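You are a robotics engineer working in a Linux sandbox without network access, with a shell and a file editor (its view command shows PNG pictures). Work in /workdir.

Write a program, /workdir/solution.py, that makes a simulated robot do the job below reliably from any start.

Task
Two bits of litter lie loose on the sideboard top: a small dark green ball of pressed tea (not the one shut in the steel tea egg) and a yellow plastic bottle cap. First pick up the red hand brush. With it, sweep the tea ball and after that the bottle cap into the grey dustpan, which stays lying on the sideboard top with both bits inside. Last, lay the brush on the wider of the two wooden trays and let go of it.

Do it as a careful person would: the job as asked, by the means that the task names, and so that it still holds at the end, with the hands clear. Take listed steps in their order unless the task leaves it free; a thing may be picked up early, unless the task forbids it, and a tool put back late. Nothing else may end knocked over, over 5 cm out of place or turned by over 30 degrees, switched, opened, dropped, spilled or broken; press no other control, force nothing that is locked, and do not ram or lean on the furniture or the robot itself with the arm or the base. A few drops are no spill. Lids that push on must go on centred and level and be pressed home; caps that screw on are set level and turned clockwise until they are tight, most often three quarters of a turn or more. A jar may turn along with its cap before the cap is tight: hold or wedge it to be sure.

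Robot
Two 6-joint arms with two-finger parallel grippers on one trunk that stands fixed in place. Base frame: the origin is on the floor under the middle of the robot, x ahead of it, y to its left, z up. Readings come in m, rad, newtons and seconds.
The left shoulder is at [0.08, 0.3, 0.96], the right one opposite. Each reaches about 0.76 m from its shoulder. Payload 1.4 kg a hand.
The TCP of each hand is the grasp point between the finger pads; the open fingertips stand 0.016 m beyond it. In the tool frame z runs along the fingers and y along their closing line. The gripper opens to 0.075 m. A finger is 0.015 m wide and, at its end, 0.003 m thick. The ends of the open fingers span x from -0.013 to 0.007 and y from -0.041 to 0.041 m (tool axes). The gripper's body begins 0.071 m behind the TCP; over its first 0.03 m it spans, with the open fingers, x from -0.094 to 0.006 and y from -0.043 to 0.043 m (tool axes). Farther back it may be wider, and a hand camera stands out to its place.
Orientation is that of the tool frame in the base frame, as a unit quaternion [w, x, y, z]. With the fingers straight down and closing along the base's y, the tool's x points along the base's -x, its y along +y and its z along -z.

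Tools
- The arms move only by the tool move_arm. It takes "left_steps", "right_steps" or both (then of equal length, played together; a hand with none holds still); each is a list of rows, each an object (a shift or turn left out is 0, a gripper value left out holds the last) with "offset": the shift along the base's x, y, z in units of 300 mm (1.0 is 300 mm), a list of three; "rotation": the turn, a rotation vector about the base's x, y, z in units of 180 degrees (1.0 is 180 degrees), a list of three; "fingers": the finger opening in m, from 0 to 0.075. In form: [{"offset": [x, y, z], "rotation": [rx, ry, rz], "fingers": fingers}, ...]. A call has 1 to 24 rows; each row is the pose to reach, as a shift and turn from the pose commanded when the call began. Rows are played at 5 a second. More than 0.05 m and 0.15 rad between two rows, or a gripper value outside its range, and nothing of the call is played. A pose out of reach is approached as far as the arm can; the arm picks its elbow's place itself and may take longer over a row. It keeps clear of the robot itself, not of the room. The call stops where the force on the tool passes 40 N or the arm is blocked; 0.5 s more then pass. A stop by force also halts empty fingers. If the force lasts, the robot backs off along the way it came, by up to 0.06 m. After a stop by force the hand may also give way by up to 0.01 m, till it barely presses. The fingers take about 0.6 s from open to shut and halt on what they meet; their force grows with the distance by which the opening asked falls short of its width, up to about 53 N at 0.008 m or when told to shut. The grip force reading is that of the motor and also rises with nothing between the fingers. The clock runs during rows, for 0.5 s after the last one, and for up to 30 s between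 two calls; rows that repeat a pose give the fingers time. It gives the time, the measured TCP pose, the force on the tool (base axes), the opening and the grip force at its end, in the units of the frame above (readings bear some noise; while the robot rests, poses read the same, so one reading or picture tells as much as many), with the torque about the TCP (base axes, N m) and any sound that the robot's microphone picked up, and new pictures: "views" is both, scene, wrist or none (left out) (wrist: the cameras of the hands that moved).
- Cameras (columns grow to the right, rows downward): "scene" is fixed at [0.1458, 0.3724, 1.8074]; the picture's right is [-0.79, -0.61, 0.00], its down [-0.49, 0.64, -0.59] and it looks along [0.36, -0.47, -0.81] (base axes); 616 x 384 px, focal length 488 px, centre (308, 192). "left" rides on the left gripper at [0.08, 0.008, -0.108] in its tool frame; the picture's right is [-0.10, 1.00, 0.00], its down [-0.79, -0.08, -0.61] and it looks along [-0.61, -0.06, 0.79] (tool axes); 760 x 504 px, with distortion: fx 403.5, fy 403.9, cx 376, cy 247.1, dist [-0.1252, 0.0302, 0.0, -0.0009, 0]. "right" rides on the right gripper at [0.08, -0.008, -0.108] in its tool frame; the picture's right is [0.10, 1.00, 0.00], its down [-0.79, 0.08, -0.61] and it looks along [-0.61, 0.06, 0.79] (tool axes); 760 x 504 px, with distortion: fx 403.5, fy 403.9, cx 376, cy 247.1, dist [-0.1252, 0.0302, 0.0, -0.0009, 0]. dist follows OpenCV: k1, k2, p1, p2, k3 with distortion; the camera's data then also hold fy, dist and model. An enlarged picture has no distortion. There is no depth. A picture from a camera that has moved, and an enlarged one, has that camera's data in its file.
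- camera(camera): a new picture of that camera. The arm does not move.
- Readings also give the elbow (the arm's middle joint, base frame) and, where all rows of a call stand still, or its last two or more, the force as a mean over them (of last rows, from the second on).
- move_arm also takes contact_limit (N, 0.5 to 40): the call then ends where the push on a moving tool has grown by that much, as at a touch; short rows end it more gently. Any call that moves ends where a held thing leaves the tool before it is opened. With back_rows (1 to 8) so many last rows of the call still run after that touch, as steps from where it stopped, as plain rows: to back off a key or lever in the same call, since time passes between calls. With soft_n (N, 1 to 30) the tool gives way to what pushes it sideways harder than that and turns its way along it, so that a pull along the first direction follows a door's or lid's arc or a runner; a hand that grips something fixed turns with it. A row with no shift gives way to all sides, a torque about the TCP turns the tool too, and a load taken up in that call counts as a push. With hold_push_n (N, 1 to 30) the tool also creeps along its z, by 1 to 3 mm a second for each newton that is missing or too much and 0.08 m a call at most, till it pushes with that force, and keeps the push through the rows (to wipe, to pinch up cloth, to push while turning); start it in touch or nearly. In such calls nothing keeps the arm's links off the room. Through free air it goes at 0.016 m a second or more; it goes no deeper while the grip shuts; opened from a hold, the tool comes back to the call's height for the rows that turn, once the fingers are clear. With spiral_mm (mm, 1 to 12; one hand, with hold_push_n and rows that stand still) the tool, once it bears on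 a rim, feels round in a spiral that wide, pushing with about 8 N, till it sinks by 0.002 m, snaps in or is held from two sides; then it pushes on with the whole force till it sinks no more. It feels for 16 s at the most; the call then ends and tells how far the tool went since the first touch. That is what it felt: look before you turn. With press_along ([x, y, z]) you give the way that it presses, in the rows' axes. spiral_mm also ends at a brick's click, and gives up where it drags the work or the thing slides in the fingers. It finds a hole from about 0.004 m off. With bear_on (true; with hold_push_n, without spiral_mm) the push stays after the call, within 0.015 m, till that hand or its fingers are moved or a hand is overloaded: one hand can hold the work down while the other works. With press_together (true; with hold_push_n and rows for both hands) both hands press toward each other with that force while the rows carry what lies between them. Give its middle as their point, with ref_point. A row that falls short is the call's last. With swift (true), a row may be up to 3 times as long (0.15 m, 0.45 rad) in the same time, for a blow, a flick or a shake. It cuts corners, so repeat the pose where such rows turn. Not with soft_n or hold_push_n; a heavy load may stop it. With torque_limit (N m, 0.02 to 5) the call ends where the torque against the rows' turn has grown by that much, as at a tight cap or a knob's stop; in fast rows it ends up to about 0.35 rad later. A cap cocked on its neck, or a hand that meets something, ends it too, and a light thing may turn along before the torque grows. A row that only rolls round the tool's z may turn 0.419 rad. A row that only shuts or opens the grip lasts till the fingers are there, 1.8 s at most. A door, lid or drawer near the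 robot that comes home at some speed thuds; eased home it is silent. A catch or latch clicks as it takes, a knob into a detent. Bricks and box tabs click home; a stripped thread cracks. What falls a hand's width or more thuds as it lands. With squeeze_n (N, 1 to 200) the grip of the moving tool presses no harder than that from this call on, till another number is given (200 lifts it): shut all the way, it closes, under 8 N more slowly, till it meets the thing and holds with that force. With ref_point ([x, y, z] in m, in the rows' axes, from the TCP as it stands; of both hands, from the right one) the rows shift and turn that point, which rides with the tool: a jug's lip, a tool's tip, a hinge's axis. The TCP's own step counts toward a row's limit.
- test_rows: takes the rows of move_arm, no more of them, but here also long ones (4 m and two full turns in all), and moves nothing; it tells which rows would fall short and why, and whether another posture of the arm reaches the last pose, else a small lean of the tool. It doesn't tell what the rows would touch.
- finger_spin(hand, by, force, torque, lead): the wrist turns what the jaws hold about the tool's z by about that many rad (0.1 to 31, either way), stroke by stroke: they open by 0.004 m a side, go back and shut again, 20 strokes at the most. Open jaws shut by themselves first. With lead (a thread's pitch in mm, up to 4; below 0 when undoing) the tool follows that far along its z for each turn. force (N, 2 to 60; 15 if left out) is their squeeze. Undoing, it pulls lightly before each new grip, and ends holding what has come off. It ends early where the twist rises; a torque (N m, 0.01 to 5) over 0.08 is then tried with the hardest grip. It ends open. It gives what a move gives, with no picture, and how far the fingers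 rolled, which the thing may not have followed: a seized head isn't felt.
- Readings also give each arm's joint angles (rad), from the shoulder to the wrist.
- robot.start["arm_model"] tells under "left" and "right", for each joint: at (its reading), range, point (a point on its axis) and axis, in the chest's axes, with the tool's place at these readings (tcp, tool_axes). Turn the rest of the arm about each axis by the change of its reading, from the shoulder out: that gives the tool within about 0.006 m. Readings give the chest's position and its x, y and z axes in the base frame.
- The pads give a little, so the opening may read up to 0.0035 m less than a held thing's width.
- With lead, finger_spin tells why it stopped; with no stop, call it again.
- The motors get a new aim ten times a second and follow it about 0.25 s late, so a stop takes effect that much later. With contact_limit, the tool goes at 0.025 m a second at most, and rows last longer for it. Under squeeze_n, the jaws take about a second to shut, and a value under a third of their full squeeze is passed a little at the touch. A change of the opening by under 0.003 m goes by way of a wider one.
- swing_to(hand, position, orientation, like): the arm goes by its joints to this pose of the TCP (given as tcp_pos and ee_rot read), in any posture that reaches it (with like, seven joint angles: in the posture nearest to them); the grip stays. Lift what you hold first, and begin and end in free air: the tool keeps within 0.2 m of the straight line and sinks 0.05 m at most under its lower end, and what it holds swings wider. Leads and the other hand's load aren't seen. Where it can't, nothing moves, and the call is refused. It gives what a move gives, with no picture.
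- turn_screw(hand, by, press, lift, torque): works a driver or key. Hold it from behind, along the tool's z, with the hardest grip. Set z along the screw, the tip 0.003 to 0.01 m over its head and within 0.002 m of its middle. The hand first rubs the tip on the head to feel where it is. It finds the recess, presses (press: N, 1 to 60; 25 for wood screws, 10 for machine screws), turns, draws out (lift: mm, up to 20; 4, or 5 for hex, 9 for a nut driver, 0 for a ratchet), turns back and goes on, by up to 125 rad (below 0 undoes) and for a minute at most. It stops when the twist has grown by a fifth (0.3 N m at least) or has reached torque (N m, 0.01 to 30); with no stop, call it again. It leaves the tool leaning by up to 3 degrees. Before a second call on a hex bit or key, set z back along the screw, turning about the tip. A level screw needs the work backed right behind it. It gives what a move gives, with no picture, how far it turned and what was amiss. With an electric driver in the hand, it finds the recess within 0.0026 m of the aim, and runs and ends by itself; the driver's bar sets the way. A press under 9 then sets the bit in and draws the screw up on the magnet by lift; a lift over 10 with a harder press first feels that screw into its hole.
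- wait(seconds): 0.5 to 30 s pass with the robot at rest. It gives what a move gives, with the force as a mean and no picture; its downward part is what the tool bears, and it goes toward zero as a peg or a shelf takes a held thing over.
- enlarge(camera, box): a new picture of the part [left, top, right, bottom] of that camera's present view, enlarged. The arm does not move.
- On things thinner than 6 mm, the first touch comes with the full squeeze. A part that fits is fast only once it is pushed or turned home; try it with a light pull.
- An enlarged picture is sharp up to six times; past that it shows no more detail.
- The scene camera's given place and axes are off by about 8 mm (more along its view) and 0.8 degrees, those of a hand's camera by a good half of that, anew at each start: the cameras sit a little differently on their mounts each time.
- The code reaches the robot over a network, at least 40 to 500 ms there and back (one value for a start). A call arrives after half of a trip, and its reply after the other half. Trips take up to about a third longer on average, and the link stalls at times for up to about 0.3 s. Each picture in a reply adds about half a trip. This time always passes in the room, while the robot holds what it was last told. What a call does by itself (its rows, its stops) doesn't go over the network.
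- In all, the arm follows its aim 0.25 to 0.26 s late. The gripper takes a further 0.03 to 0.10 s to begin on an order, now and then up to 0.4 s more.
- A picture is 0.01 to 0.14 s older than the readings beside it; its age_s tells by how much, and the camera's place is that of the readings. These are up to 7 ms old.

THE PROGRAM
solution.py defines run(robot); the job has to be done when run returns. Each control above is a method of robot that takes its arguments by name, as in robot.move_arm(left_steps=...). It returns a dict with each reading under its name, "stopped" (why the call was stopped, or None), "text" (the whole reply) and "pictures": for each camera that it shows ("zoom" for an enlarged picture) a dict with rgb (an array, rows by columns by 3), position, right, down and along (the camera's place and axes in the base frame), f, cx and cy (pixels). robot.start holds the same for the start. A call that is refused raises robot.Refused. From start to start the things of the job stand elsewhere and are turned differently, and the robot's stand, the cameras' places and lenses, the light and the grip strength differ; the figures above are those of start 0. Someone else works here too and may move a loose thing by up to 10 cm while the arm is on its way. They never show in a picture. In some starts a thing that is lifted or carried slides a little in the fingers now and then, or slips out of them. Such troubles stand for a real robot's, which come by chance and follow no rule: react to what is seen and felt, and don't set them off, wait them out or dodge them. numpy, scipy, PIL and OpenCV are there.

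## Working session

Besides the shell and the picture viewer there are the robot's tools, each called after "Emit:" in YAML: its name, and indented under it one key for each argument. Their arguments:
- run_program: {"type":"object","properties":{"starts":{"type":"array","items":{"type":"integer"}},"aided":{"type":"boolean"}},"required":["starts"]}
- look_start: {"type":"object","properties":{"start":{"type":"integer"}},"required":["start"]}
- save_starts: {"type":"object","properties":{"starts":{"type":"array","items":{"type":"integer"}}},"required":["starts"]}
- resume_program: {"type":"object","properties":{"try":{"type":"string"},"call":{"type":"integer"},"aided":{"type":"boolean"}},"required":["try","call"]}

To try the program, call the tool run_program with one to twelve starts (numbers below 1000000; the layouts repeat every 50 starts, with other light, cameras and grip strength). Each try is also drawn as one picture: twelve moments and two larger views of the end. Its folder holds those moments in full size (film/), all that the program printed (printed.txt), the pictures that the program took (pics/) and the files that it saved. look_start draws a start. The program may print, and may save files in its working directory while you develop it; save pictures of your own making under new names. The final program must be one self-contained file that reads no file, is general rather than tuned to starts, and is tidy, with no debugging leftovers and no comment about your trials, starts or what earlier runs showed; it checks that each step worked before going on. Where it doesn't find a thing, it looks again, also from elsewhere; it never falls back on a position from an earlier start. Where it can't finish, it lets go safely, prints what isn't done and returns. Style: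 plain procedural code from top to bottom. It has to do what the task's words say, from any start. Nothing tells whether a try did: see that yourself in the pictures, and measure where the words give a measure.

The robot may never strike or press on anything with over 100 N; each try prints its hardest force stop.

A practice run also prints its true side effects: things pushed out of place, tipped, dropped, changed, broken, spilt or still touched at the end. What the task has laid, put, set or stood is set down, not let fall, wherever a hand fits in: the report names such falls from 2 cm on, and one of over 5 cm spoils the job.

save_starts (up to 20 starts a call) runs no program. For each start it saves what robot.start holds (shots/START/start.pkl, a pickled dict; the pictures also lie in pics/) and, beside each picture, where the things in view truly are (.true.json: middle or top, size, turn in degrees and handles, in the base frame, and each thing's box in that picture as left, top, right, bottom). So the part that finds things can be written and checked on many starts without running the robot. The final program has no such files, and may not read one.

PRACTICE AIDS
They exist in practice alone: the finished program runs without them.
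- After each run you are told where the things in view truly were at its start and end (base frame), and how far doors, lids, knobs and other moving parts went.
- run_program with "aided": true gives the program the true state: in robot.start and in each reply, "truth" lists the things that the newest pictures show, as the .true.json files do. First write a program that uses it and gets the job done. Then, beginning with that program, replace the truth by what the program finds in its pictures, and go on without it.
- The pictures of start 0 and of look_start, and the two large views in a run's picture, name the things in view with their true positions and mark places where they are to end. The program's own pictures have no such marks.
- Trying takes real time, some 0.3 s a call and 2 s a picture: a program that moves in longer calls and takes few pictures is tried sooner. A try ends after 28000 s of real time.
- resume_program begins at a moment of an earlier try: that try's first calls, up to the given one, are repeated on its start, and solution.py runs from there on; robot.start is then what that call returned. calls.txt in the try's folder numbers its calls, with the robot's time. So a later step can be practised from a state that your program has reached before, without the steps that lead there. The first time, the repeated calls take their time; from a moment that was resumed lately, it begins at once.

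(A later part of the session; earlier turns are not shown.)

```bash
cd /workdir; python3 - <<'E'
import cv2,glob,numpy as np
ims=[]
for d in sorted(glob.glob('runs/057*')):
    f=sorted(glob.glob(d+'/film/*.png'))[-1]
    im=cv2.imread(f); h,w=im.shape[:2]
    im=im[int(h*.2):,int(w*.08):int(w*.72)]
    im=cv2.resize(im,(500,400),interpolation=cv2.INTER_CUBIC)
    im=(255*(im/255.)**0.75).astype(np.uint8)
    cv2.putText(im,d.split('start')[-1],(4,20),0,0.7,(0,255,255),2); ims.append(im)
cv2.imwrite('dev/ends_057.png',np.vstack([np.hstack(ims[i:i+4]) for i in range(0,12,4)]))
E
```

```text
(no output)
```

View /workdir/dev/ends_057.png

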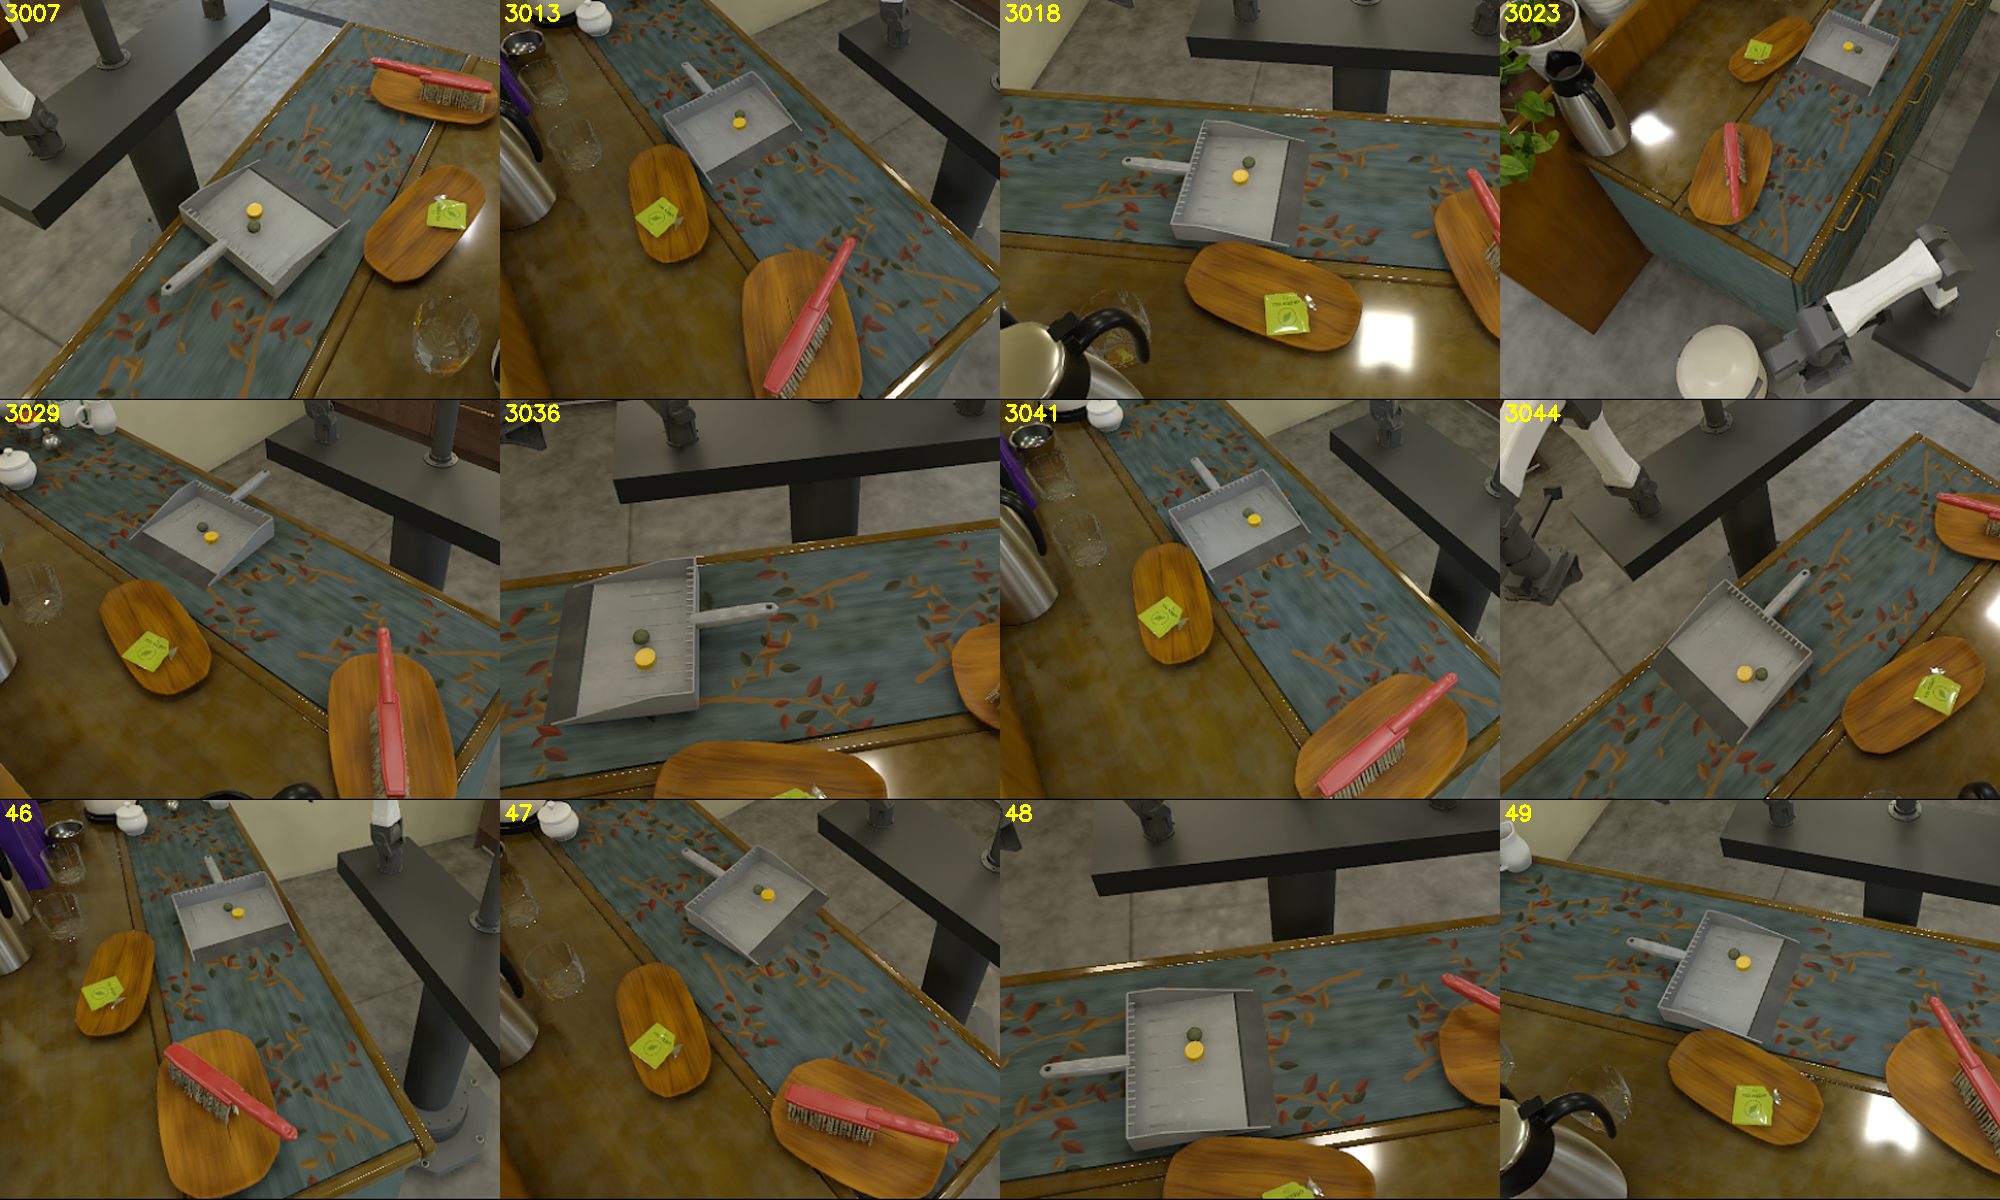

